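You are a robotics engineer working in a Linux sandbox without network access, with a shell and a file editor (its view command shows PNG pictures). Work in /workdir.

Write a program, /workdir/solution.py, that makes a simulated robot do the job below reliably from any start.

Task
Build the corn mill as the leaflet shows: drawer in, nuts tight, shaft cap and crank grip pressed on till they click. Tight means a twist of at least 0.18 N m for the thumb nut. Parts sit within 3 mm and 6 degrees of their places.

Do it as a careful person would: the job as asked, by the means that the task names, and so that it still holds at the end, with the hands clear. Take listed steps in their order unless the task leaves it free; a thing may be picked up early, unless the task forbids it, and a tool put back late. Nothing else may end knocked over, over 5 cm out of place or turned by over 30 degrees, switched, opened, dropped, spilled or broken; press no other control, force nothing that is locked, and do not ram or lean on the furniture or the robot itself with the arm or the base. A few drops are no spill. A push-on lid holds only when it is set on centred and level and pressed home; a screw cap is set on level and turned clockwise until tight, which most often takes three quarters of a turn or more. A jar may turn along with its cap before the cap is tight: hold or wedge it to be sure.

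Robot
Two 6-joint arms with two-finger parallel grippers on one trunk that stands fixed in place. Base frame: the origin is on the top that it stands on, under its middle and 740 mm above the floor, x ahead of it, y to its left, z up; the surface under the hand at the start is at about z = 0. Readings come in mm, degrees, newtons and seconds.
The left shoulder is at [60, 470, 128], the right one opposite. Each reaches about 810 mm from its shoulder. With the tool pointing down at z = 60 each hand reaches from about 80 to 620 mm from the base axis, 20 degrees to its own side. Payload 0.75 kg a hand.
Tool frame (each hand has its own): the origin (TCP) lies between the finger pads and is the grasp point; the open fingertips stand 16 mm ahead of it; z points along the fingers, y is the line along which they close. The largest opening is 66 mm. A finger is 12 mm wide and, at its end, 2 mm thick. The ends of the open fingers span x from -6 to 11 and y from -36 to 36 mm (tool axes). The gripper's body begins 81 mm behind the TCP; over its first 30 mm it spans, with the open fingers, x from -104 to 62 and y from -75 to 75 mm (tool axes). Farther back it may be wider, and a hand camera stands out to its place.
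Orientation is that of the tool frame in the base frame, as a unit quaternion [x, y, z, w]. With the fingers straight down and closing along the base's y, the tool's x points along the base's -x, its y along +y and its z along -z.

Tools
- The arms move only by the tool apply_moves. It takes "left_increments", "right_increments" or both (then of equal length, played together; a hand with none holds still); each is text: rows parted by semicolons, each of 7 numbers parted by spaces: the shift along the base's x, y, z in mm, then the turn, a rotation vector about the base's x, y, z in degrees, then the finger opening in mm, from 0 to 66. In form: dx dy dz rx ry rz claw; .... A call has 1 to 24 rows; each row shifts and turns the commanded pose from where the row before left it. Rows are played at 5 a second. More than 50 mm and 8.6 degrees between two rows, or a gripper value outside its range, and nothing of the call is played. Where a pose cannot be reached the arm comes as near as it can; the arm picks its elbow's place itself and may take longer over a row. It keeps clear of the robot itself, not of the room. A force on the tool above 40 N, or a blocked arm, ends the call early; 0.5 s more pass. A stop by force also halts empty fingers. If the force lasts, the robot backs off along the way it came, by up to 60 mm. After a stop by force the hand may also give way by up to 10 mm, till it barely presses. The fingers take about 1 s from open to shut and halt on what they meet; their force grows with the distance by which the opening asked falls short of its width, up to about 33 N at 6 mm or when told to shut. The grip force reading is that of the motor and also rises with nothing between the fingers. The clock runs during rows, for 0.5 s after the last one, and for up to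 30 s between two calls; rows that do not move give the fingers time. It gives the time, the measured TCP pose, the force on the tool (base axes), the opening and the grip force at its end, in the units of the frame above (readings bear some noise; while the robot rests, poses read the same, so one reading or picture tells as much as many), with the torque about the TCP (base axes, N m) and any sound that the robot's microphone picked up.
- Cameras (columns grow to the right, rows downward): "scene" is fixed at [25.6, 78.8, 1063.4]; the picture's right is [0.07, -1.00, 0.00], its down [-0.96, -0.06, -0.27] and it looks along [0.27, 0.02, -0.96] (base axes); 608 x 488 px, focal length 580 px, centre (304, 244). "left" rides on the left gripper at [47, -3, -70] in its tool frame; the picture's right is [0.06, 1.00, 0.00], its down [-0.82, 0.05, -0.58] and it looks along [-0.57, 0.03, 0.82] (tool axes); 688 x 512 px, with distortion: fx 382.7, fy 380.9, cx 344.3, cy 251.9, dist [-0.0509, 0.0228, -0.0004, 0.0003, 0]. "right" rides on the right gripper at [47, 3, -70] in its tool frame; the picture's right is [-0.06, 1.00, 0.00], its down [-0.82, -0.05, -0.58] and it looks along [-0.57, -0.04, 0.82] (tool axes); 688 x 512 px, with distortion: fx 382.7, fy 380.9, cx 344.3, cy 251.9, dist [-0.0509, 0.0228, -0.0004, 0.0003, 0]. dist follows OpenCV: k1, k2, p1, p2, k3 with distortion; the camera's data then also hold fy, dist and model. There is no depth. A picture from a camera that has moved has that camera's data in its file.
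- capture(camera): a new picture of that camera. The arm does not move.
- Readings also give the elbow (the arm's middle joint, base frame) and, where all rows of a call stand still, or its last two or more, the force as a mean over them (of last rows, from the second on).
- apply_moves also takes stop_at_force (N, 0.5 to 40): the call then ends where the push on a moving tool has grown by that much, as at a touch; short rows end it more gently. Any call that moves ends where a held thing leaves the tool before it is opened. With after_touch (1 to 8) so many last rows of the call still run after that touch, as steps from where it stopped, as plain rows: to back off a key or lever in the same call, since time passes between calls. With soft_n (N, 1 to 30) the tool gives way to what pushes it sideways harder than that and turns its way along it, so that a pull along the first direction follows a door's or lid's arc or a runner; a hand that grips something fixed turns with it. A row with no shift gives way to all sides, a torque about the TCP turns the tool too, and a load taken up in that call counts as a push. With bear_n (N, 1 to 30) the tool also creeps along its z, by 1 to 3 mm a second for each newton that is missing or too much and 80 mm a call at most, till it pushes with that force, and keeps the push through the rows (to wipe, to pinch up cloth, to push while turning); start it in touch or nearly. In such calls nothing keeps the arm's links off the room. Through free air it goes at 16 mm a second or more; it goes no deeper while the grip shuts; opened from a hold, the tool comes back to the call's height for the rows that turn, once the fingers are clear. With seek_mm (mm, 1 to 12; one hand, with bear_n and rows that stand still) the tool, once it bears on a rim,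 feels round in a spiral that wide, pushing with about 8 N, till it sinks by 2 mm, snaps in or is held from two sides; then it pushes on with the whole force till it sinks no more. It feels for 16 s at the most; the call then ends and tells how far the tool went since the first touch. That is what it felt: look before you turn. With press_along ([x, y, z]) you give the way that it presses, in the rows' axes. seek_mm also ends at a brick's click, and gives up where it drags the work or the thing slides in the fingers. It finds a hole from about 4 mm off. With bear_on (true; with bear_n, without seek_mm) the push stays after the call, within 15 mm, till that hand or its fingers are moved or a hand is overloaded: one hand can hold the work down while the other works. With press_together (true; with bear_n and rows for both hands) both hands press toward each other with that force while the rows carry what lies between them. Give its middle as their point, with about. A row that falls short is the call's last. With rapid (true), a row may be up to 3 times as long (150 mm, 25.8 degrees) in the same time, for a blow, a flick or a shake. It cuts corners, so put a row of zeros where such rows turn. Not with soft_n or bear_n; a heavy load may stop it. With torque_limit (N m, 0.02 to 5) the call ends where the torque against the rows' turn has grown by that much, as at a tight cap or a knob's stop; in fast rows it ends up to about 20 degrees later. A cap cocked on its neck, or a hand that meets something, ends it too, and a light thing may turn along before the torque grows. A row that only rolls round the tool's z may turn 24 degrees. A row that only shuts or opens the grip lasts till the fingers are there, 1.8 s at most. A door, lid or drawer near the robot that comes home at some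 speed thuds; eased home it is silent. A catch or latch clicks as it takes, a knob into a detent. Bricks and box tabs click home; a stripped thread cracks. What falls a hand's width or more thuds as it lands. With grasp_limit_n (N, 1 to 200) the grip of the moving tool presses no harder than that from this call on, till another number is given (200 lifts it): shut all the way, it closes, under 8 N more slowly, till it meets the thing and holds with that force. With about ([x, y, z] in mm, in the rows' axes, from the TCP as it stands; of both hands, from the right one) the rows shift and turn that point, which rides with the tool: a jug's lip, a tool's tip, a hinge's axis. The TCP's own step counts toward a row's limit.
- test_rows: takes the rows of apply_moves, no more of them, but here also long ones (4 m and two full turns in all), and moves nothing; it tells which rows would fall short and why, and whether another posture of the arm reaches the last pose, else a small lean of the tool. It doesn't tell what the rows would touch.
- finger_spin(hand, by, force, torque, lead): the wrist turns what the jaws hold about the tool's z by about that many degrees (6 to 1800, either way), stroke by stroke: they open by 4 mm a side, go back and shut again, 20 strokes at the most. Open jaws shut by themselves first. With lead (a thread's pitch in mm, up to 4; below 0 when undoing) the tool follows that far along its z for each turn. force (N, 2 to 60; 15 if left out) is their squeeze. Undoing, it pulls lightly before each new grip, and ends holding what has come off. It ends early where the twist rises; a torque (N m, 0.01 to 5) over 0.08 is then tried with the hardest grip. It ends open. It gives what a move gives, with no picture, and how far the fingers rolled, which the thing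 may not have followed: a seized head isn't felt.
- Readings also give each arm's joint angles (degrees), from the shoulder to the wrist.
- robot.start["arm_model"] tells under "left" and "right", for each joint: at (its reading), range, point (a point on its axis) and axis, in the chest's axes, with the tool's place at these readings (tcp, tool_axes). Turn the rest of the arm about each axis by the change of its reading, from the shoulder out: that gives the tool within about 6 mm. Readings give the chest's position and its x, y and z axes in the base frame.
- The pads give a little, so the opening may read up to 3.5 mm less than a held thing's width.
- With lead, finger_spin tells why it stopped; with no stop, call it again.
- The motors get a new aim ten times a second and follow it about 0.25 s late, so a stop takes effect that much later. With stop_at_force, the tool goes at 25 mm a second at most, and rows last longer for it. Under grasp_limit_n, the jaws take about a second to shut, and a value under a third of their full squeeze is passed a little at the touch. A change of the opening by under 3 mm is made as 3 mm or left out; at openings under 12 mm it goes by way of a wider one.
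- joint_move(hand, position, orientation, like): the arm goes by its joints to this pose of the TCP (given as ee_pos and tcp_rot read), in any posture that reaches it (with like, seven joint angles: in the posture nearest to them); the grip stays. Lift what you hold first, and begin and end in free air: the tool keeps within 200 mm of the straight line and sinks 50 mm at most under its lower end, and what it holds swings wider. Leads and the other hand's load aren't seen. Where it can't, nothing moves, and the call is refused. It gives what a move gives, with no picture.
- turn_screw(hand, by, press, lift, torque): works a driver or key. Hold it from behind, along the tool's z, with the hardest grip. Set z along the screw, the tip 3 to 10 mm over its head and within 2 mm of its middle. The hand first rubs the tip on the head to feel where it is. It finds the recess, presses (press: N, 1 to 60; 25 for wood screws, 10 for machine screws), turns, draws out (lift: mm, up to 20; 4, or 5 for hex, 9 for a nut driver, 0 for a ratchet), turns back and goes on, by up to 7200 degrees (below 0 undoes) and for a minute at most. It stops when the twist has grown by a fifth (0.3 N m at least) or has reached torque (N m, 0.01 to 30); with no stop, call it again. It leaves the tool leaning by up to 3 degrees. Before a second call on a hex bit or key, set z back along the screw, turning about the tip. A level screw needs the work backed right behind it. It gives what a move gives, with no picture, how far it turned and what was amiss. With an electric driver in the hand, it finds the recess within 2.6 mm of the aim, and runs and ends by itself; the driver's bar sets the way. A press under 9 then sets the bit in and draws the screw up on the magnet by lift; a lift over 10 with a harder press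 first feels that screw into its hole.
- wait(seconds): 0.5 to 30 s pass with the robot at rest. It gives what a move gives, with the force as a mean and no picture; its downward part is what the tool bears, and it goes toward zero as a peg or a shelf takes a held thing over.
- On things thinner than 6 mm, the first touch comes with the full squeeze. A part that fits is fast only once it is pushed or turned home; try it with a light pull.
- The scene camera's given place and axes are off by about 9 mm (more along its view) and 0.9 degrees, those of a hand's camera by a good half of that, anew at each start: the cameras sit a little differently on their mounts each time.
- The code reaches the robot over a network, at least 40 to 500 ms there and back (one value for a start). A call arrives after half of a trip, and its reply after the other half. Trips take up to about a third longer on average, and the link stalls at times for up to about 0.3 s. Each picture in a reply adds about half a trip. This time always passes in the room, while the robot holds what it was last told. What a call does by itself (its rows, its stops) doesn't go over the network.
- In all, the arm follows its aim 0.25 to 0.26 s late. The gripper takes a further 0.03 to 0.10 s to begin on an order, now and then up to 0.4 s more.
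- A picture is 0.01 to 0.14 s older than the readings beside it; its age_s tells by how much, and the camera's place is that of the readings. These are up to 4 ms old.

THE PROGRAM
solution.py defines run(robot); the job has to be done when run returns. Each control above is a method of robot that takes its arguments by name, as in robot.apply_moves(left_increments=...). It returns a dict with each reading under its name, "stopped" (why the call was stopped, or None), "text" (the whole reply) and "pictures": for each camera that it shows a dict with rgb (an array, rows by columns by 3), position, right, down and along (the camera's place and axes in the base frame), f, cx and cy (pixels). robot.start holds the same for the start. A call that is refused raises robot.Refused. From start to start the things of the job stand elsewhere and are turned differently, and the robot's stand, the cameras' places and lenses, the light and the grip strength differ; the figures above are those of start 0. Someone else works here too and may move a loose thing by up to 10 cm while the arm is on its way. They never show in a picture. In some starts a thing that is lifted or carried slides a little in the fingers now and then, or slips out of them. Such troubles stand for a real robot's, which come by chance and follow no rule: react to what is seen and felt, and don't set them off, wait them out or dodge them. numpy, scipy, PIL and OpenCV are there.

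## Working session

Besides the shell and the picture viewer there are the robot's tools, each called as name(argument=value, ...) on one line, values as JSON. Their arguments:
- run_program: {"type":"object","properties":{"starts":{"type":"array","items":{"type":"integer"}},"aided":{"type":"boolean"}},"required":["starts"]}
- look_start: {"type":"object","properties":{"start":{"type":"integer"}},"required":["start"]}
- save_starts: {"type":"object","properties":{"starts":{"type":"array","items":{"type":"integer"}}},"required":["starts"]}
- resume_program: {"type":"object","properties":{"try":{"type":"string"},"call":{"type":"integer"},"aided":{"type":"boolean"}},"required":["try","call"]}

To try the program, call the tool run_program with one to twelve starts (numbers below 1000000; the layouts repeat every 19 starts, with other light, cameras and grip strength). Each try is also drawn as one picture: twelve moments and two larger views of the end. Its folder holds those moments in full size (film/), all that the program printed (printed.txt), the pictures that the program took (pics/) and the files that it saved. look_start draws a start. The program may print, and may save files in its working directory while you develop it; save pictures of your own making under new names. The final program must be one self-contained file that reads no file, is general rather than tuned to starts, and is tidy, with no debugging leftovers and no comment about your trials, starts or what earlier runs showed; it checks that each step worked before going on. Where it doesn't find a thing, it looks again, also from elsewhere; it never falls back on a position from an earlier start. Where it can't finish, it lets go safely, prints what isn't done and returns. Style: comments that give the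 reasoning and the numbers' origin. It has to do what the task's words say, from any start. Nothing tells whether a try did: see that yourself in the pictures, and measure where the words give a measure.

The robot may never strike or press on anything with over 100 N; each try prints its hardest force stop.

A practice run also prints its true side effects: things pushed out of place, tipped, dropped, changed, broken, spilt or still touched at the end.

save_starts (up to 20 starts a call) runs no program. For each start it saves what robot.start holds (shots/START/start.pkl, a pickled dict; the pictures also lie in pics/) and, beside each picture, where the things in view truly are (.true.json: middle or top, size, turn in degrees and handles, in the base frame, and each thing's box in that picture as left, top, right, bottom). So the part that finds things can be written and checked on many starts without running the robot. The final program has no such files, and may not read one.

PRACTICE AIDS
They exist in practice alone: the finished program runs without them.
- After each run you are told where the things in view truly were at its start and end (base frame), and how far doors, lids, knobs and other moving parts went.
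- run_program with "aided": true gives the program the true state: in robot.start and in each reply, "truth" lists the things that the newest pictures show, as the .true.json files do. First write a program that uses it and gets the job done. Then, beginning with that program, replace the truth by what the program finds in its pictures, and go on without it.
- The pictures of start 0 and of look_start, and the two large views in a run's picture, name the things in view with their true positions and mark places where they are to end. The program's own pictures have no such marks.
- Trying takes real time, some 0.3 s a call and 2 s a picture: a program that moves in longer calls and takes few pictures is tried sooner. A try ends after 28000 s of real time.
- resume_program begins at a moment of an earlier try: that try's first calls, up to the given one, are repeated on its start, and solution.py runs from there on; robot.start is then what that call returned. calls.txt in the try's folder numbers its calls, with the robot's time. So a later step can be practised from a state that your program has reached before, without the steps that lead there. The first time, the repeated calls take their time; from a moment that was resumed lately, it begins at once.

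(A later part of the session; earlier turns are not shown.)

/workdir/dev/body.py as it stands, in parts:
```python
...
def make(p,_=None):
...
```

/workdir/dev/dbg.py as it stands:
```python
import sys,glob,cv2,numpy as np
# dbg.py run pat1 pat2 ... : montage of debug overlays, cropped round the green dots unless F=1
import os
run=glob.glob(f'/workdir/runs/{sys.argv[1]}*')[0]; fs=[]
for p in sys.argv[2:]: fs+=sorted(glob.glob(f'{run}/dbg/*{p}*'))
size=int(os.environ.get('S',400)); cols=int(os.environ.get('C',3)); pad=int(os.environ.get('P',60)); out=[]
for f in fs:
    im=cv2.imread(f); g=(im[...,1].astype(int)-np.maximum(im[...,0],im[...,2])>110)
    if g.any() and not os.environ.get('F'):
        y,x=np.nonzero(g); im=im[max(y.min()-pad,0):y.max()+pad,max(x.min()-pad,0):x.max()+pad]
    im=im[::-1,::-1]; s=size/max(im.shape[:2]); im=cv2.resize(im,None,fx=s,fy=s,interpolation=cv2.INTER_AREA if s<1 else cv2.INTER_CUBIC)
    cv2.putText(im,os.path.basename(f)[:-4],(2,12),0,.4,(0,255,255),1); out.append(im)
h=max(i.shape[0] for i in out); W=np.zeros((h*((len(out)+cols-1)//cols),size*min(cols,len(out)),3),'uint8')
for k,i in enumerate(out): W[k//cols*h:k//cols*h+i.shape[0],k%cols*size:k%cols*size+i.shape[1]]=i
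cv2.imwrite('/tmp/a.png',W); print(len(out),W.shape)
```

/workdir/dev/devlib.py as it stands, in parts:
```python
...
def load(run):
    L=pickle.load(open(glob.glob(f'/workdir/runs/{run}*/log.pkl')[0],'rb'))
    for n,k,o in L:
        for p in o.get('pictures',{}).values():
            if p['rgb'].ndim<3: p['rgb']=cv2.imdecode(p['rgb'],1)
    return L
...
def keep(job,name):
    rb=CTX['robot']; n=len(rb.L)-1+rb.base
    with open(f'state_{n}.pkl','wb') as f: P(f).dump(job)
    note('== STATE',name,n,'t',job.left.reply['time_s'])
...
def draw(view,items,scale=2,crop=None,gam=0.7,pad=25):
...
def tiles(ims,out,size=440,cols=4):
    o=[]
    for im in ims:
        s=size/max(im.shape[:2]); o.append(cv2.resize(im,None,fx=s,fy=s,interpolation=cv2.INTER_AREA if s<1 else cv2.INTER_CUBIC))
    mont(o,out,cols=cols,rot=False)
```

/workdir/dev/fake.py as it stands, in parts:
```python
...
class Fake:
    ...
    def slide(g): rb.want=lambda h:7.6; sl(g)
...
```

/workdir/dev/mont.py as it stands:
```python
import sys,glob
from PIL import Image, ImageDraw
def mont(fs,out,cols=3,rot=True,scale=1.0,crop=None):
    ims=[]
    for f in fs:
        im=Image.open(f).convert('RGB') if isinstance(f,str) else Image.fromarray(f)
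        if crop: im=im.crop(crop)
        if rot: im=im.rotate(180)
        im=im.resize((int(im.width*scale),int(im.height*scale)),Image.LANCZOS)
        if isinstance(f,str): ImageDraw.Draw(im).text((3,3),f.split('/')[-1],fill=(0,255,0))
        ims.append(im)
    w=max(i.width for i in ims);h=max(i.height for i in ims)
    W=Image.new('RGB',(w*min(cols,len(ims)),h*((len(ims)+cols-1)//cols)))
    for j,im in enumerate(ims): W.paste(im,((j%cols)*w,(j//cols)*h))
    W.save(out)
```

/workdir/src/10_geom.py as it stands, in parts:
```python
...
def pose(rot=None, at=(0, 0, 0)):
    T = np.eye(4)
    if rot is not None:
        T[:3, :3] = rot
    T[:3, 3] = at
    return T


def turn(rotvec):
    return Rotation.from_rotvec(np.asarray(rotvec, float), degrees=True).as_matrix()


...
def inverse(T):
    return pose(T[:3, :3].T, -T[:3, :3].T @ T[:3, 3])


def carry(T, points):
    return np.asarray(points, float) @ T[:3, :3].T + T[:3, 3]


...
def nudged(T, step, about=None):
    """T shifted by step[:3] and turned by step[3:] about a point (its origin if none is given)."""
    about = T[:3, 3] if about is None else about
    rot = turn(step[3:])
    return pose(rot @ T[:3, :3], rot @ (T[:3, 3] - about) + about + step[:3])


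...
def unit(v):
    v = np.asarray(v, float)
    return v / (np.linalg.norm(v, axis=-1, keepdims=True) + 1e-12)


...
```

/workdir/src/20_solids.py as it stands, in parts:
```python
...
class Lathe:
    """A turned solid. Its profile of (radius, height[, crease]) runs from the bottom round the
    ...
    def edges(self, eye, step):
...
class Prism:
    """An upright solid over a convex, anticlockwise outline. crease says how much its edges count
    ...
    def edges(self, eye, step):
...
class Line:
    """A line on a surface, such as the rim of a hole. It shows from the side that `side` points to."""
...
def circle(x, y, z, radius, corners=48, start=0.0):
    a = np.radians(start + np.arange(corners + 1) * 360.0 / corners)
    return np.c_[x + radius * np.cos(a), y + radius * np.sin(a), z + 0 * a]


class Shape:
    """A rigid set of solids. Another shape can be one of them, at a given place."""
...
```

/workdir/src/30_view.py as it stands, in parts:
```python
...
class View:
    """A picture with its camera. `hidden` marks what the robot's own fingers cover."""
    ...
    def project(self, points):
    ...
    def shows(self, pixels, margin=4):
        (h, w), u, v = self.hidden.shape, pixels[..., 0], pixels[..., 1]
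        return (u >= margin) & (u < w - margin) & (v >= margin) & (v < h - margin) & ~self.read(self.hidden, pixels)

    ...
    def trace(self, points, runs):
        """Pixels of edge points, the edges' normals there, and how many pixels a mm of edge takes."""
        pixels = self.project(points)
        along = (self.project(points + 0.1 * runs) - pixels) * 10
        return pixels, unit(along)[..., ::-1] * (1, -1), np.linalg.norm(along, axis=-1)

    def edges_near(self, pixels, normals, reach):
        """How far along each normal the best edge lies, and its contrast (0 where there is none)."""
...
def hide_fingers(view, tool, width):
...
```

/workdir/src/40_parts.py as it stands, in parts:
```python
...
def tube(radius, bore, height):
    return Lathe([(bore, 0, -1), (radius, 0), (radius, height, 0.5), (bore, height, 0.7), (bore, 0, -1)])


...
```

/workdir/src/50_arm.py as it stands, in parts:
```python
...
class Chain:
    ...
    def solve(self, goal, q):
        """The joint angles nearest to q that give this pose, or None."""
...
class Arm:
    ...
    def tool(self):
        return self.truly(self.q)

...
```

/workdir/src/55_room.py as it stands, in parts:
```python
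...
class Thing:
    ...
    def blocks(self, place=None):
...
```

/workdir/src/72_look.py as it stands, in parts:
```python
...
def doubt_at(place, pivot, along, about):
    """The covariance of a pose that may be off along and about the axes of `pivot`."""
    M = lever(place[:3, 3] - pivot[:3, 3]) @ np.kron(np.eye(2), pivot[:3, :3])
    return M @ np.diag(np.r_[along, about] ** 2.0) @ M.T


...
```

```bash
cd /workdir && cat runs/024_start30/notes.txt | cut -c1-170 | grep -v "pull\|detect" | head -120
```

```text
0 ## STEP 0 find the parts
3 spot mill 0.92 245
5 spot mill 0.93 290
5 gold 0.25
7 mill 0.92 284 [0.2 -0.3 3.0 -2.5 -1.3 0.0]
9 mill 0.84 291 [-0.7 0.5 -0.5 0.1 0.1 0.1]
11 mill 0.93 313 [-0.1 0.5 0.8 0.2 0.0 0.0]
14 mill 0.88 283 [19.0 -0.7 0.2 -2.0 -4.4 2.9]
16 mill 0.89 335 [-1.5 -0.7 1.0 0.2 -0.2 0.2]
18 mill 0.91 319 [-0.6 -0.1 -1.3 -0.1 0.3 0.0]
21 mill 0.94 308 [0.1 0.0 -0.1 -0.0 -0.1 -0.0]
26 tray -1.00 0.99 [368.0 -128.0 0.0]
32 tray -1.00 1.11 [368.0 -124.0 0.0]
37 tray 1.00 0.64 [364.0 392.0 0.0]
43 tray 1.00 0.72 [360.0 392.0 0.0]
88 == STATE 0 find the parts 88 t 158.00
88 ## STEP 1 put the drawer in
88 stand [368.6 155.3] [240.6 147.3]
91 mill 0.80 139 [1.1 0.7 0.1 0.1 -0.1 0.0]
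110 mill 0.93 310 [0.1 -0.9 -0.9 0.1 -0.1 -6.7]
110 stand [237.5 139.1] [189.5 123.1]
112 mill 0.85 166 [0.3 1.2 -0.5 0.1 -0.0 0.0]
128 mill 0.50 180 [-0.4 6.8 0.1 -0.0 0.1 14.4]
128 TROUBLE the mill is not seen after sliding it
130 spot mill 0.89 326
132 spot mill 0.85 310
132 gold 0.09
134 spot mill 0.93 290
134 gold 0.18
136 mill 0.88 315 [-0.2 -0.3 -0.3 0.2 -0.1 -0.1]
138 mill 0.93 297 [0.6 1.0 -0.9 0.2 -0.1 0.1]
140 mill 0.92 289 [0.4 0.2 0.3 0.1 -0.0 -0.1]
140 stand [188.0 124.2]
142 mill 0.90 314 [0.9 0.3 -0.2 0.0 -0.2 0.0]
144 sight drawer 0.44 78 [2.8 -2.0 -0.0 0.1 0.3 -0.3]
153 held drawer 0.69 106 4.20 [0.8 -0.2 1.0 -0.2 0.6 -0.4]
157 held drawer 0.63 97 4.20 [-0.0 -0.0 -0.1 0.2 -0.1 -0.0]
168 drawer 0 2 -0.45 [-0.3 6.2 1.0]
169 drawer 80 [-0.4 2.0 -2.2 0.6 0.1 0.0] [-0.8 9.4 -1.5]
170 drawer 56 [-0.5 1.7 -2.2 0.7 0.2 -0.3] [-1.7 9.0 -2.2]
171 drawer 34 [-2.7 1.5 -2.7 0.6 0.0 -0.1] [-2.2 9.7 -0.3]
175 TRUE meal drawer [-0.3 -57.5 38.0] [13.0, 62.0] yaw 0.00 tilt 0
175 == STATE 1 put the drawer in 175 t 314.40
175 ## STEP 2 close the drawer
187 push 4.72 [-7.0 14.3 3.9]
190 mill 0.80 254 [1.3 0.4 -0.4 0.0 -0.3 0.2]
190 drawer gap -1.66 0.68 60
191 TRUE meal drawer [-0.3 -17.6 38.0] [13.0, 62.0] yaw 0.00 tilt 0
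191 == STATE 2 close the drawer 191 t 333.90
191 ## STEP 3 place the body
191 stand [189.7 123.6]
192 == STATE 3 place the body 192 t 333.90
192 ## STEP 4 set the spring on
195 sight spring 0.61 48 [1.5 -1.3 -0.2 0.0 0.0 0.0]
208 held spring 0.67 41 15.30 [-1.2 0.2 2.4 0.4 -4.1 0.1]
214 put -2.12 [1.8 0.4 12.3]
221 sight spring 0.62 39 [1.0 -1.7 -0.0 -0.0 -0.0 -0.0]
234 mill 0.73 144 [0.7 0.4 -0.3 0.2 -0.1 0.2]
234 held spring 0.75 38 15.00 [-1.7 0.1 3.3 -0.2 -0.1 0.0]
241 over [-0.1 0.2 0.0 -0.1 0.1 0.1]
246 gate 104.00 [0.0 0.0] -0.60 [0.7 -2.5 4.8]
250 seat 0.42 [-0.3 -1.9 5.3]
254 mill 0.74 162 [0.2 -0.3 -1.1 -0.0 -0.1 0.2]
254 fitted spring 0.68 30 [0.0 -0.3 -1.2 0.1 -0.1 0.0]
255 TRUE burr spring [0.2 -0.2 83.0] [76.0, 90.0] yaw 0.00 tilt 0
255 == STATE 4 set the spring on 255 t 419.00
255 ## STEP 5 set the burr shaft on
259 sight burr shaft 0.50 63 [-2.4 -3.5 0.1 0.0 -0.0 -0.0]
270 held burr shaft 0.61 77 7.30 [-2.5 -0.3 -3.4 0.2 -1.6 -0.0]
273 put 4.02 [0.6 -2.4 10.0]
280 sight burr shaft 0.77 83 [-1.4 -0.6 0.0 -0.0 -0.1 -0.0]
292 mill 0.86 135 [-0.0 -0.0 0.1 0.1 -0.0 -0.0]
292 held burr shaft 0.75 83 7.30 [0.1 0.4 -0.1 -0.3 -0.2 -0.0]
297 over [-0.2 0.7 0.4 -0.1 -0.1 0.1]
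302 gate 104.00 [0.0 0.0] 0.12 [4.9 -12.9 3.6]
307 seat 0.99 [2.4 -6.3 18.7]
311 mill 0.90 145 [0.1 0.6 -0.6 0.2 -0.0 0.0]
311 fitted burr shaft 0.67 77 [-0.1 0.1 1.0 -0.5 0.0 -0.0]
312 TRUE burr shaft [-0.7 -0.5 153.0] [90.0, 216.0] yaw 75.00 tilt 0
312 == STATE 5 set the burr shaft on 312 t 499.20
312 ## STEP 6 set the ring burr on
316 sight ring burr 0.46 94 [-1.2 -1.0 0.2 -0.0 0.1 -0.0]
326 held ring burr 0.64 128 47.60 [0.7 -0.1 -1.3 0.1 -2.2 0.0]
330 put 0.71 [0.3 -5.2 11.7]
337 sight ring burr 0.52 88 [1.6 1.2 -0.1 0.0 0.0 -0.0]
346 mill 0.95 98 [-0.1 -0.1 0.2 0.1 -0.1 -0.1]
346 held ring burr 0.81 142 46.10 [-1.7 0.2 1.5 -0.3 -1.8 -0.0]
353 over [-0.0 -0.1 -0.7 0.1 0.0 0.1]
359 gate 216.00 [0.0 0.0] -0.30 [1.0 -2.9 2.9]
361 mill 0.82 113 [-0.6 0.0 0.1 0.0 0.2 -0.0]
361 held ring burr 0.78 125 46.10 [-0.2 0.0 0.1 0.1 -0.2 0.0]
365 over [0.4 0.0 0.3 -0.1 -0.2 0.1]
370 gate 117 [0.0 0.0] -0.84 [0.0 -0.7 3.2]
373 seat 0.85 [0.7 -0.5 3.6]
377 mill 0.86 215 [-0.2 0.4 0.3 0.1 0.0 -0.0]
377 fitted ring burr 0.73 76 [0.0 0.4 -2.5 -0.3 -0.2 -0.0]
378 TRUE ring burr [-1.7 -0.9 96.0] [76.0, 116.0] yaw 30.00 tilt 0
378 == STATE 6 set the ring burr on 378 t 590.20
378 ## STEP 7 set the hopper on
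383 sight hopper 0.49 131 [2.0 -1.5 0.0 -0.0 -0.2 -1.2]
395 mill 0.94 95 [0.5 -0.1 0.6 -0.0 -0.1 0.0]
395 held hopper 0.18 45 3.90 [0.2 0.5 -0.0 -0.2 0.1 0.0]
395 TROUBLE the hopper is not seen between the fingers
401 held hopper 0.61 153 3.90 [0.4 5.4 -1.8 -3.9 0.4 -0.0]
406 put 0.78 [4.4 2.0 23.8]
411 sight hopper 0.42 110 [-1.9 -0.4 0.0 0.0 -0.3 -0.8]
424 mill 0.90 90 [0.3 0.1 0.3 0.0 -0.1 0.0]
424 held hopper 0.16 40 4.20 [-1.3 0.3 -0.1 -0.2 -1.2 -0.3]
424 TROUBLE the hopper is not seen between the fingers
430 held hopper 0.20 52 4.20 [-0.3 -1.2 0.2 0.9 -0.4 -0.1]
430 TROUBLE the hopper is not seen between the fingers
434 held hopper 0.20 51 4.20 [-0.3 0.1 -0.0 -0.1 -0.4 -0.1]
434 TROUBLE the hopper is not seen between the fingers
434 EXC devlib.Trouble: the hopper is not seen between the fingers
```

```bash
cd /workdir && S=450 C=3 python3 dev/dbg.py 024_start30 held_hopper sight_hopper; ls runs/024_start30/dbg | grep hopper; cat dev/parts.py; sed -n 1,91p dev/lib.py
```

```text
7 (1350, 1350, 3)
0383_048_sight_hopper.jpg
0395_050_held_hopper.jpg
0401_051_held_hopper.jpg
0411_052_sight_hopper.jpg
0424_054_held_hopper.jpg
0430_055_held_hopper.jpg
0434_056_held_hopper.jpg
import sys; sys.path.insert(0,'/workdir/dev')
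from lib import *
def tube(r,b,h,foot=0): return Lathe([(b,0,-1),(r,0),(r,h,.5),(b,h,.7),(b,0,-1)])
def stadium(y0,y1,r):
    a=np.radians(np.arange(0,181,30)); return [(-r,y1)]+[(-r*np.cos(t),y0-r*np.sin(t)) for t in a]+[(r,y1)]
M={
'burr spring':(lambda p,_:Shape([Lathe([(p['b'],0,-1),(p['r']-1,0),(p['r'],1),(p['r'],13),(p['r']-1,14),(p['b'],p['h'],.7),(p['b'],0,-1)])]),dict(r=8,b=5.3,h=13),['r','b']),
'burr shaft':(lambda p,_:Shape([Lathe([(0,0),(p['r0'],0),(p['r1'],p['z1'],.5),(p['r'],p['z1'],-1),(p['r'],p['z2']),(p['rh'],p['z2'],-1),(p['rh'],p['z3']),(p['rt'],p['z3'],-1),(p['rt'],124.5),(p['rt']-1,126),(0,126)])]),dict(r0=15,r1=8.5,z1=28,r=4.5,z2=101,rh=3.9,z3=115,rt=3),['r0','r1','z1','r','z2','rh','z3','rt']),
'ring burr':(lambda p,_:Shape([tube(p['r'],p['b'],40)]),dict(r=24,b=17),['r','b']),
'hopper':(lambda p,_:Shape([Lathe([(p['b'],0,-1),(p['r'],0),(p['r'],p['z1'],-1),(p['r2'],p['z2']),(p['r2'],64,.3),(p['b2'],64,.5),(p['b'],p['z3'],.5),(p['b'],0,-1)])]),dict(r=27.5,b=24.5,z1=32,r2=43,z2=62,b2=40.5,z3=34),['r','b','z1','r2','b2','z3']),
'brass pillar':(lambda p,_:Shape([tube(p['r'],p['b'],78)]),dict(r=8,b=5),['r','b']),
'mill bridge':(lambda p,_:Shape([box(-12,12,-72,72,0,12,crease=.3,foot=.6)]+[Line(circle(0,s*p['y'],12,p['b'] if s else p['c'])) for s in(-1,0,1)]),dict(y=58,b=4.7,c=5.2),['y','b','c']),
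'shaft collar':(lambda p,_:Shape([tube(p['r'],p['b'],22)]),dict(r=17,b=5.2),['r','b']),
'crank':(lambda p,_:Shape([Lathe([(0,0),(p['r'],0),(p['r'],p['h'],.4),(0,p['h'])]),Line(circle(0,0,p['h'],p['x'],6,30)),Prism(stadium(-p['e'],-5,p['w']),0,p['t'],crease=0,bevel=.8,foot=.6),Lathe([(p['pr'],p['t']),(p['pr'],23),(p['pr']-.7,24),(0,24)],pose(at=(0,-p['l'],0)))]),dict(r=10.5,h=15,x=4.3,e=81,w=6.5,t=8,pr=3.5,l=80),['r','h','x','e','w','t','pr','l']),
'thumb nut':(lambda p,_:Shape([tube(p['r'],p['b'],16)]),dict(r=12.6,b=4),['r','b']),
'crank grip':(lambda p,_:Shape([Lathe([(0,0),(p['s'],0),(p['s'],p['z1'],-1),(p['r'],p['z2']),(p['r'],p['z3'],.3),(p['t'],37),(0,37)])]),dict(s=10,z1=18,r=15,z2=22,z3=32,t=9),['s','z2','r','z3']),
'shaft cap':(lambda p,_:Shape([Lathe([(0,0),(p['r'],0),(p['r'],p['z']),(p['t'],17),(0,17)])]),dict(r=9,z=13,t=5),['r','z']),
'meal drawer':(lambda p,_:Shape([box(-p['x'],p['x'],-p['f'],p['b'],0,49,bevel=1.2,crease=.2,foot=.6),Line([(-p['x']+p['t'],-p['f']+p['tf'],49),(p['x']-p['t'],-p['f']+p['tf'],49),(p['x']-p['t'],p['b']-p['t'],49),(-p['x']+p['t'],p['b']-p['t'],49),(-p['x']+p['t'],-p['f']+p['tf'],49)],weight=.5),
   Lathe([(p['ks'],0),(p['ks'],p['k1'],-1),(p['kr'],p['k2']),(p['kr'],p['k3'],.3),(p['kr']-3,p['k4']),(0,p['k4'])],pose(turn([90,0,0]),(0,-p['f'],p['kz'])))]),dict(x=51,f=48,b=70.5,t=4,tf=4,ks=4.5,k1=9,kr=11,k2=11,k3=19,k4=22,kz=25),['f','t','tf','ks','kr','k2','k3','k4','kz']),
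}
if __name__=='__main__':
  data=[views(r)[1:] for r in ('005_start3','006_start2','006_start18')]; ims=[]
  for name,(mk,par,free) in M.items():
    obs=[]; sh=mk(par,None)
    for V,tr in data:
        for v in V:
            for B in tr[name]:
                if name=='crank': B=B@pose(turn([0,0,0]),(0,39,0))
                d=np.linalg.norm(B[:3,3]-v.eye); c=v.project(B[:3,3]+(0,0,10))
                if d>270 or not v.shows(c,30): continue
                pl,sc=slide(v,sh,B,25,blur=1.5,yaws=(-3,0,3) if name in('crank','mill bridge','meal drawer') else (0,))
                f=fit([v],sh,B,[15,15,4,3,3,4],start=pl,reaches=(6,5,4,3,2))
                if f.share>.55 and f.count>15: obs.append(dict(views=[(v,None)],guess=B,place=f.place,doubt=[15,15,3,2.5,2.5,4],d=d))
    print(name,len(obs),end=' ')
    par=calib(mk,par,{k:1.5 for k in free},obs,(4,3,2,2,2)); obs.sort(key=lambda o:o['d'])
    ims+=[draw(o['views'][0][0],[(mk(par,None),o['place'])],4,'auto',.8,8) for o in obs[:2]]
  tiles(ims,'/tmp/a.png',300,6)
import sys,glob,pickle,json
sys.path.insert(0,'/workdir/dev')
for f in ('10_geom','20_solids','30_view'):
    exec(compile(open(f'/workdir/src/{f}.py').read(),f'/workdir/src/{f}.py','exec'))
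from kin import Kin,readpose
from mont import mont
np.set_printoptions(precision=2,suppress=True,linewidth=200)
def draw(view,items,scale=2,crop=None,gam=0.7,pad=25):
    im=(255*(view.rgb/255)**gam).astype('uint8')
    im=cv2.resize(im,None,fx=scale,fy=scale,interpolation=cv2.INTER_CUBIC); allp=[]
    for it in items:
        sh,pl=it[:2]; col=it[2] if len(it)>2 else (0,255,0)
        p,r,w=view.outline(sh,pl,it[3] if len(it)>3 else (),4.0)
        px=view.project(carry(pl,p)); allp.append(px)
        for q in (px+.5)*scale-.5: cv2.circle(im,tuple(np.rint(q*16).astype(int)),12,col,-1,cv2.LINE_AA,4)
    if crop=='auto':
        a=np.vstack(allp)
        if len(a)==0: return im
        lo=np.maximum(a.min(0)-pad,0).astype(int); hi=(a.max(0)+pad).astype(int); crop=(lo[0],lo[1],hi[0],hi[1])
    if crop: im=im[int(crop[1]*scale):int(crop[3]*scale),int(crop[0]*scale):int(crop[2]*scale)]
    return np.ascontiguousarray(im)
def tiles(ims,out,size=440,cols=4):
    o=[]
    for im in ims:
        s=size/max(im.shape[:2]); o.append(cv2.resize(im,None,fx=s,fy=s,interpolation=cv2.INTER_AREA if s<1 else cv2.INTER_CUBIC))
    mont(o,out,cols=cols,rot=False)
def shots(path):
    L=pickle.load(open(path,'rb')); last=None; out=[]
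    for n,k,o in L:
        if 'left_ee_pos' in o: last=o
        for c,p in o.get('pictures',{}).items(): out.append((c,p,last))
    return L,out
def calib(make,par,sig,obs,reaches=(6,4,3,2,2,2),verbose=True):
    """obs: list of dict(views=[(view,arg)],guess,doubt,place,behind). make(par,arg)->Shape. sig: prior sigma of free params"""
    names=list(sig); p0=dict(par); par=dict(par)
    for reach in reaches:
        H=np.diag([sig[n]**-2. for n in names]); g=np.array([(par[n]-p0[n])/sig[n]**2 for n in names]); keep=[]; allm=[]
        cache={}
        def sh(k,arg):
            if (k,arg) not in cache:
                q=dict(par)
                if k is not None: q[k]+=1e-3
                cache[k,arg]=make(q,arg)
            return cache[k,arg]
        for o in obs:
            pl=o.setdefault('place',o['guess']); A=[];B=[];M=[];W=[]
            for view,arg in o['views']:
                eye=carry(inverse(pl),view.eye); step=4*np.linalg.norm(eye)/view.focal[0]; s=sh(None,arg)
                P,T,w=s.edges(eye,step); px=view.project(carry(pl,P))
                k=(w>0)&view.shows(px)&~s.blocks(P,unit(eye-P))
                for b in o.get('behind',()): k&=~b.blocks(carry(pl,P),unit(view.eye-carry(pl,P)))
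                if k.sum()<4: continue
                px,n,size=view.trace(carry(pl,P[k]),T[k]@pl[:3,:3].T); off,con=view.edges_near(px,n,reach)
                f=lambda pl,P:((view.project(carry(pl,P))-px)*n).sum(1)
                a=np.column_stack([f(nudged(pl,.02*e),P[k])/.02 for e in np.eye(6)]); b=[]
                for nm in names:
                    P2=sh(nm,arg).edges(eye,step)[0]
                    d=f(pl,P2[k])/1e-3 if len(P2)==len(P) else 0*off
                    b.append(np.where(np.abs(d)<100,d,0))
                A.append(a);B.append(np.column_stack(b));M.append(-off)
                W.append(w[k]*np.minimum(size/np.median(size),1)*np.clip((con-.02)/.06,0,1)/(1+(off/(.3*reach))**2)**2/1.5**2)
            if not A: keep.append(None); continue
            A,B,M,W=np.vstack(A),np.vstack(B),np.concatenate(M),np.concatenate(W)
            pr=np.diag(np.asarray(o['doubt'],float)**-2)
            Haa=A.T@(A*W[:,None])+pr; Hab=A.T@(B*W[:,None]); ga=A.T@(W*M)+pr@gap(pl,o['guess'])
            X=np.linalg.solve(Haa,np.c_[Hab,ga]); H=H+B.T@(B*W[:,None])-Hab.T@X[:,:-1]; g=g+B.T@(W*M)-Hab.T@X[:,-1]; keep.append(X)
            o['share']=np.mean(np.abs(M)<1); allm.append(M)
        d=-np.linalg.solve(H,g)
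        for n,x in zip(names,d): par[n]+=x
        for o,X in zip(obs,keep):
            if X is not None: o['place']=nudged(o['place'],-X[:,-1]-X[:,:-1]@d)
        m=np.concatenate(allm)
    if verbose:
        sd=np.sqrt(np.diag(np.linalg.inv(H)))
        print('med',np.median(np.abs(m)).round(3),'in',np.mean(np.abs(m)<1).round(2),' '.join(f'{n}={par[n]:.2f}({s:.2f})' for n,s in zip(names,sd)))
    return par
def mount_of(ss,h):
    C=np.mean([inverse(readpose(o,h))@View(p).place for p,o in ss],axis=0); u,_,v=np.linalg.svd(C[:3,:3]); C[:3,:3]=u@v
    vs=[View(p,C) for p,o in ss if o[h+'_grip_width']>65][:4]; s=fingers(66)
    c=[slide(vs[0],s,pose(at=C[:3,2]*d),12,blur=2) for d in range(-18,19,4)]
    f=fit(vs,s,np.eye(4),[6,6,6,.3,.3,.3],start=max(c,key=lambda x:x[1])[0])
    return inverse(f.place)@C
def views(run):
    L,S=shots(f'/workdir/runs/{run}/log.pkl'); out=[]; M={}
    for h in ('left','right'): M[h]=mount_of([(p,o) for c,p,o in S if c==h],h)
    for c,p,o in S:
        if c=='scene': continue
        T=readpose(o,c); v=View(p,T@M[c]); hide_fingers(v,T,o[c+'_grip_width']); v.hand=c; v.o=o; v.tool=T; v.mount=M[c]; out.append(v)
    tr={}
    for t in L[0][2].get('truth',[]): tr.setdefault(t['name'],[]).append(upright(t['centre'][0],t['centre'][1],t['foot_top_z'][0],t['yaw']))
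    return L,out,tr
```

View /tmp/a.png

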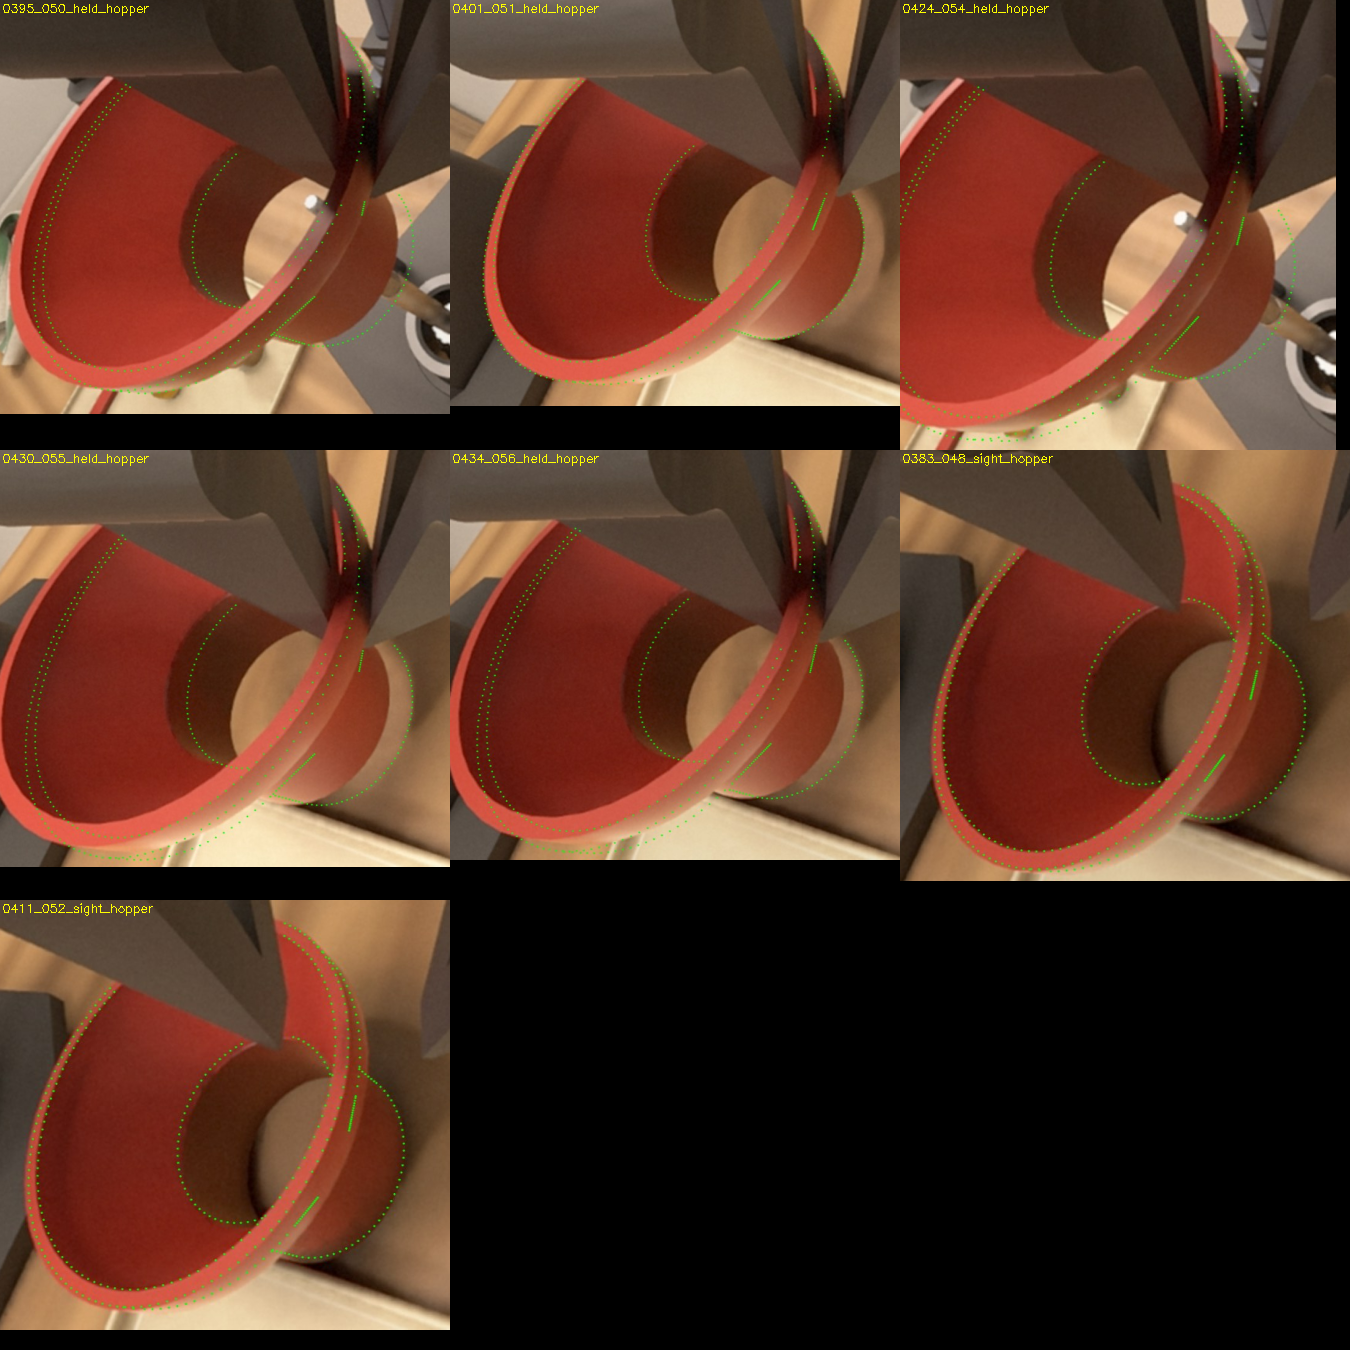

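```bash
cd /workdir && cat > dev/rep.py <<'EOF'
"""replay of recorded fits: recs(run,pat) -> list of dict(view,found,args,n,run)"""
import sys; sys.path.insert(0,'/workdir/dev')
import devlib; from devlib import *
def fits(d):
    out=[]
    if not os.path.exists(d+'/fits.pkl'): return out
    with open(d+'/fits.pkl','rb') as f:
        while True:
            try: out.append(pickle.load(f))
            except EOFError: return out
def recs(run,*pats,most=999):
    out=[]
    for d in sorted(glob.glob(f'/workdir/runs/{run}*')):
        F=[f for f in fits(d) if any(str(f['name']).startswith(p) for p in pats)][:most]
        if not F or not os.path.exists(d+'/log.pkl'): continue
        L=pickle.load(open(d+'/log.pkl','rb'))
        for f in F:
            i=f['i']
            while f['hand'] not in L[i][2].get('pictures',{}): i-=1
            p=dict(L[i][2]['pictures'][f['hand']]); p['rgb']=cv2.imdecode(p['rgb'],1) if p['rgb'].ndim<3 else p['rgb']
            v=View(p,f['place']); v.tool=f['tool']; hide_fingers(v,v.tool,f['width'])
            f.update(view=v,run=os.path.basename(d),truth=L[i][2].get('truth',[]),reply=L[i][2]); out.append(f)
    return out
def calib(make,par,sig,obs,reaches=(4,3,2,2,2)):
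    names=list(sig); p0=dict(par); par=dict(par)
    for reach in reaches:
        H=np.diag([sig[n]**-2. for n in names]); g=np.array([(par[n]-p0[n])/sig[n]**2 for n in names]); keep=[]; allm=[]
        sh={k:make({**par,**({k:par[k]+1e-3} if k else {})}) for k in [None]+names}
        for o in obs:
            pl=o.setdefault('place',o['guess']); view=o['view']
            eye=carry(inverse(pl),view.eye); step=4*np.linalg.norm(eye)/view.focal[0]; s=sh[None]
            P,T,w=s.edges(eye,step); px=view.project(carry(pl,P))
            k=(w>0)&view.shows(px)&~s.blocks(P,unit(eye-P))
            for b in o.get('behind',()): k&=~b.blocks(carry(pl,P),unit(view.eye-carry(pl,P)))
            if k.sum()<4: keep.append(None); continue
            px,n,size=view.trace(carry(pl,P[k]),T[k]@pl[:3,:3].T); off,con=view.edges_near(px,n,reach)
            f=lambda pl,P:((view.project(carry(pl,P))-px)*n).sum(1)
            A=np.column_stack([f(nudged(pl,.02*e),P[k])/.02 for e in np.eye(6)]); b=[]
            for nm in names:
                P2=sh[nm].edges(eye,step)[0]; d=f(pl,P2[k])/1e-3 if len(P2)==len(P) else 0*off
                b.append(np.where(np.abs(d)<100,d,0))
            B=np.column_stack(b); M=-off
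            W=w[k]*np.minimum(size/np.median(size),1)*np.clip((con-.02)/.06,0,1)/(1+(off/(.3*reach))**2)**2/1.5**2
            pr=np.diag(np.asarray(o['doubt'],float)**-2)
            Haa=A.T@(A*W[:,None])+pr; Hab=A.T@(B*W[:,None]); ga=A.T@(W*M)+pr@gap(pl,o['guess'])
            X=np.linalg.solve(Haa,np.c_[Hab,ga]); H=H+B.T@(B*W[:,None])-Hab.T@X[:,:-1]; g=g+B.T@(W*M)-Hab.T@X[:,-1]; keep.append(X)
            o['share']=np.mean((np.abs(M)<1)&(con>.038)); allm.append(M)
        d=-np.linalg.solve(H,g)
        for n,x in zip(names,d): par[n]+=x
        for o,X in zip(obs,keep):
            if X is not None: o['place']=nudged(o['place'],-X[:,-1]-X[:,:-1]@d)
    sd=np.sqrt(np.diag(np.linalg.inv(H)))
    print(len(obs),'share',np.mean([o.get('share',0) for o in obs]).round(2),' '.join(f'{n}={par[n]:.2f}({s:.2f})' for n,s in zip(names,sd)))
    return par
def show(items,size=400,cols=4,scale=3,pad=20,gam=.7):
    """items: (view,shape,place)"""
    tiles([draw(v,[(s,p)],scale,'auto',gam,pad)[::-1,::-1].copy() for v,s,p in items],'/tmp/a.png',size,cols)
EOF
cat > /tmp/t.py <<'EOF'
import sys; sys.path.insert(0,'/workdir/dev')
from rep import *
R=recs('024','held hopper','sight hopper')
for r in R:
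    v=r['view']; g=r['found'][0]
    if r['name'].startswith('held'):
        pads=v.tool@pose(at=(3,0,10)); best=None
        doubt=doubt_at(g,pads,(3,2,3),(6,4,4))
        for ax in (-12,-8,-4,0,4,8,12):
            sw=nudged(g,np.r_[0,0,0,ax*pads[:3,0]],pads[:3,3]); st=slide(v,HOPPER.shape,sw,6)[0]
            f=fit([v],HOPPER.shape,g,doubt,(),(12,8,5,3,2,2),st,size_doubt=.01)
            if best is None or f.share>best.share: best=f
        T=inverse(v.tool)@best.place
        print(r['run'],r['n'],r['args'][0].round(2),round(best.share,2),r['width'],T[:3,3],T[:3,2], np.degrees(np.arcsin(T[1,2])).round(1))
        r['best']=best.place
    else: print(r['run'],r['n'],r['name'],r['args'][0].round(2),r['args'][2])
T=inverse(HOPPER.holds[0]); print(T[:3,3],T[:3,2]);T=inverse(HOPPER.holds[1]); print(T[:3,3],T[:3,2])
pickle.dump([(r['run'],r['n'],r.get('best')) for r in R],open('/tmp/hop.pkl','wb'))
EOF
python3 /tmp/t.py
```

```text
024_start30 383 sight hopper 0.49 [ 2.02 -1.5   0.03 -0.03 -0.24 -1.23]
024_start30 395 0.18 0.67 3.9 [ 2.63 13.74 69.97] [-0.    0.39 -0.92] 23.2
024_start30 401 0.61 0.68 3.9 [ 2.96 13.61 69.6 ] [-0.01  0.4  -0.92] 23.3
024_start30 411 sight hopper 0.42 [-1.93 -0.38  0.04  0.01 -0.29 -0.77]
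024_start30 424 0.16 0.68 4.2 [ 4.62 14.3  69.75] [-0.02  0.39 -0.92] 22.7
024_start30 430 0.2 0.68 4.2 [ 4.86 14.44 69.8 ] [-0.02  0.38 -0.92] 22.6
024_start30 434 0.2 0.68 4.2 [ 4.91 14.45 69.78] [-0.02  0.38 -0.92] 22.5
024_start31 406 sight hopper 0.28 [ 1.31  0.59 -0.08  0.11 -0.07 -0.13]
024_start31 413 sight hopper 0.41 [ 0.34 -0.41 -0.06  0.07 -0.37 -0.23]
024_start31 423 0.25 0.43 3.6 [  4.29 -12.78  67.88] [-0.   -0.48 -0.88] -28.5
024_start31 427 0.25 0.36 3.6 [  4.09 -13.3   69.73] [-0.02 -0.4  -0.92] -23.5
024_start31 431 0.14 0.56 3.6 [  3.9  -14.12  71.62] [-0.01 -0.37 -0.93] -22.0
024_start32 353 sight hopper 0.76 [ 0.73  0.72  0.04 -0.12  0.09 -0.02]
024_start32 365 0.17 0.64 5.2 [ 4.54 14.44 70.03] [-0.02  0.39 -0.92] 22.8
024_start32 369 0.17 0.66 5.2 [ 4.63 14.36 70.04] [-0.02  0.39 -0.92] 22.9
024_start32 373 0.16 0.66 5.2 [ 4.63 14.34 70.02] [-0.02  0.39 -0.92] 22.9
024_start32 377 0.17 0.67 5.2 [ 4.65 14.33 70.03] [-0.02  0.39 -0.92] 22.9
024_start33 365 sight hopper 0.69 [-1.82 -1.42  0.01  0.19  0.2   0.01]
024_start33 374 0.19 0.69 5.3 [ 2.57 15.11 71.44] [ 0.01  0.38 -0.92] 22.3
024_start33 378 0.23 0.66 5.3 [ 2.63 15.05 71.51] [ 0.01  0.38 -0.92] 22.5
024_start33 382 0.18 0.67 5.3 [ 2.66 15.02 71.51] [ 0.01  0.38 -0.92] 22.5
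024_start33 386 0.25 0.67 5.3 [ 2.68 15.02 71.52] [ 0.01  0.38 -0.92] 22.5
024_start36 403 sight hopper 0.65 [ 1.01  0.42 -0.02 -0.13 -0.16  0.01]
024_start36 413 0.28 0.32 5.0 [  4.32 -10.19  65.22] [-0.02 -0.42 -0.91] -24.6
024_start36 491 sight hopper 0.6 [-0.53  0.36  0.   -0.12  0.08 -1.03]
024_start36 501 0.14 0.61 4.3 [  3.84 -14.68  71.25] [-0.01 -0.38 -0.92] -22.5
[ 3.5  -8.07 71.74] [ 0.   -0.45 -0.89]
[ 3.5   8.07 71.74] [ 0.    0.45 -0.89]
```

```bash
cd /workdir && cat > dev/parts2.py <<'EOF'
import sys; sys.path.insert(0,'/workdir/dev')
from rep import *
M={
'spring':(lambda p:Shape([Lathe([(p['b'],0,-1),(p['r']-1,0),(p['r'],1),(p['r'],p['h']-1),(p['r']-1,p['h']),(p['b'],p['h']-1,.7),(p['b'],0,-1)])]),dict(r=7.9,b=5.1,h=14),['r','b']),
'burr shaft':(lambda p:Shape([Lathe([(0,0),(p['r0'],0),(p['r1'],p['z1'],.5),(p['r'],p['z1'],-1),(p['r'],p['z2']),(p['rh'],p['z2'],-1),(p['rh'],p['z3']),(p['rt'],p['z3'],-1),(p['rt'],124.5),(p['rt']-1,126),(0,126)])]),dict(r0=15,r1=8.4,z1=27,r=4.75,z2=100.7,rh=3.9,z3=115,rt=2.8),['r0','r1','z1','r','z2','rh','z3','rt']),
'ring burr':(lambda p:Shape([tube(p['r'],p['b'],40)]),dict(r=23.8,b=16),['r','b']),
'hopper':(lambda p:Shape([Lathe([(p['b'],0,.5),(p['r'],0),(p['r'],p['z1'],-1),(p['r2'],p['z2']),(p['r2'],64,.3),(p['b2'],64,.5),(p['b2'],60,-1),(p['b'],p['z3'],.5),(p['b'],0,.5)])]),dict(r=27.4,b=24.1,z1=32,r2=43.2,z2=59,b2=40.4,z3=34),['r','b','z2','r2','b2','z3']),
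'pillar':(lambda p:Shape([tube(p['r'],p['b'],78)]),dict(r=7.9,b=5.2),['r','b']),
'bridge':(lambda p:Shape([box(-p['l'],p['l'],-p['w'],p['w'],0,12,crease=.3,foot=.6)]+[Line(circle(s*p['y'],0,12,p['b'] if s else p['c'])) for s in(-1,0,1)]),dict(l=72,w=12,y=58.1,b=4.9,c=5.7),['w','y','b','c']),
'collar':(lambda p:Shape([tube(p['r'],p['b'],22)]),dict(r=16.7,b=5.4),['r','b']),
'thumb nut':(lambda p:Shape([tube(p['r'],p['b'],16)]),dict(r=12.4,b=4.1),['r','b']),
'crank grip':(lambda p:Shape([Lathe([(0,0),(p['s'],0),(p['s'],p['z1'],-1),(p['r'],p['z2']),(p['r'],p['z3'],.3),(p['t'],37),(0,37)])]),dict(s=10.9,z1=18,r=15,z2=22,z3=32,t=9),['s','z2','r','z3','t']),
'shaft cap':(lambda p:Shape([Lathe([(0,0),(p['r'],0),(p['r'],p['z']),(p['t'],17),(0,17)])]),dict(r=8.9,z=13.2,t=5),['r','z','t']),
'crank':(lambda p:Shape([Lathe([(0,0),(p['r'],0),(p['r'],p['h'],.4),(0,p['h'])]),Line(circle(0,0,p['h'],p['x'],6)),Prism([(5,p['w']),(5,-p['w'])]+[(p['e']+p['w']*np.sin(a),-p['w']*np.cos(a)) for a in np.radians(range(0,181,30))],0,p['t'],bevel=.8,foot=.6),Lathe([(p['pr'],p['t']),(p['pr'],23),(p['pr']-.7,24),(0,24)],pose(at=(p['l'],0,0)))]),dict(r=10.7,h=16,x=4.46,e=81,w=6.7,t=8.4,pr=3.8,l=79.5),['r','h','x','e','w','t','pr','l']),
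'drawer':(lambda p:Shape([box(-p['x'],p['x'],-p['f'],p['b'],0,49,bevel=1.2,crease=.2,foot=.6),Line([(-p['x']+p['t'],-p['f']+p['tf'],49),(p['x']-p['t'],-p['f']+p['tf'],49),(p['x']-p['t'],p['b']-p['t'],49),(-p['x']+p['t'],p['b']-p['t'],49),(-p['x']+p['t'],-p['f']+p['tf'],49)],weight=.5),
   Lathe([(p['ks'],0),(p['ks'],p['k1'],-1),(p['kr'],p['k2']),(p['kr'],p['k3'],.3),(p['kr']-3,p['k4']),(0,p['k4'])],pose(turn([90,0,0]),(0,-p['f'],p['kz'])))]),dict(x=51,f=48,b=70.5,t=4,tf=4,ks=4.5,k1=9,kr=11,k2=11,k3=19,k4=22,kz=25),['f','t','tf','ks','kr','k2','k3','k4','kz']),
}
if __name__=='__main__':
  run=sys.argv[1]; ims=[]
  for name in sys.argv[2:]:
    name=name.replace('_',' '); mk,par,free=M[name]
    R=[r for r in recs(run,'held '+name,'sight '+name,most=6) if r['name'].split(' ',1)[1]==name]
    if name=='hopper' and run=='024':
        H={(a,b):c for a,b,c in pickle.load(open('/tmp/hop.pkl','rb'))}
        for r in R:
            if H.get((r['run'],r['n'])) is not None: r['found']=[H[r['run'],r['n']]]; r['args']=(1,)
    obs=[dict(view=r['view'],guess=r['found'][0],doubt=[2,2,2,2,2,2] if r['name'][0]=='h' else [4,4,.7,.4,.4,3],r=r) for r in R if r['args'][0]>.35]
    print(name,end=' '); par=calib(mk,par,{k:1.5 for k in free},obs)
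    a=[o for o in obs if o['r']['name'][0]=='h']; b=[o for o in obs if o['r']['name'][0]!='h']
    ims+=[(o['view'],mk(par),o['place']) for o in (a[0],a[-1],b[0],b[-1])]
  show(ims,350,4)
EOF
python3 dev/parts2.py 024 spring burr_shaft ring_burr hopper drawer
```

```text
spring 24 share 0.64 r=7.76(0.04) b=5.09(0.04)
burr shaft 24 share 0.72 r0=15.10(0.07) r1=8.64(0.07) z1=26.17(0.48) r=4.90(0.03) z2=100.27(0.91) rh=4.37(0.07) z3=113.49(0.51) rt=2.91(0.04)
ring burr 24 share 0.6 r=23.74(0.05) b=15.95(0.04)
hopper 24 share 0.65 r=27.90(0.08) b=24.53(0.07) z2=58.95(0.15) r2=43.63(0.07) b2=40.52(0.07) z3=32.33(0.14)
drawer 21 share 0.53 f=48.06(0.28) t=4.07(0.10) tf=4.17(0.07) ks=4.31(0.13) kr=10.58(0.39) k2=11.00(1.50) k3=19.33(0.71) k4=22.17(1.34) kz=25.08(0.27)
```

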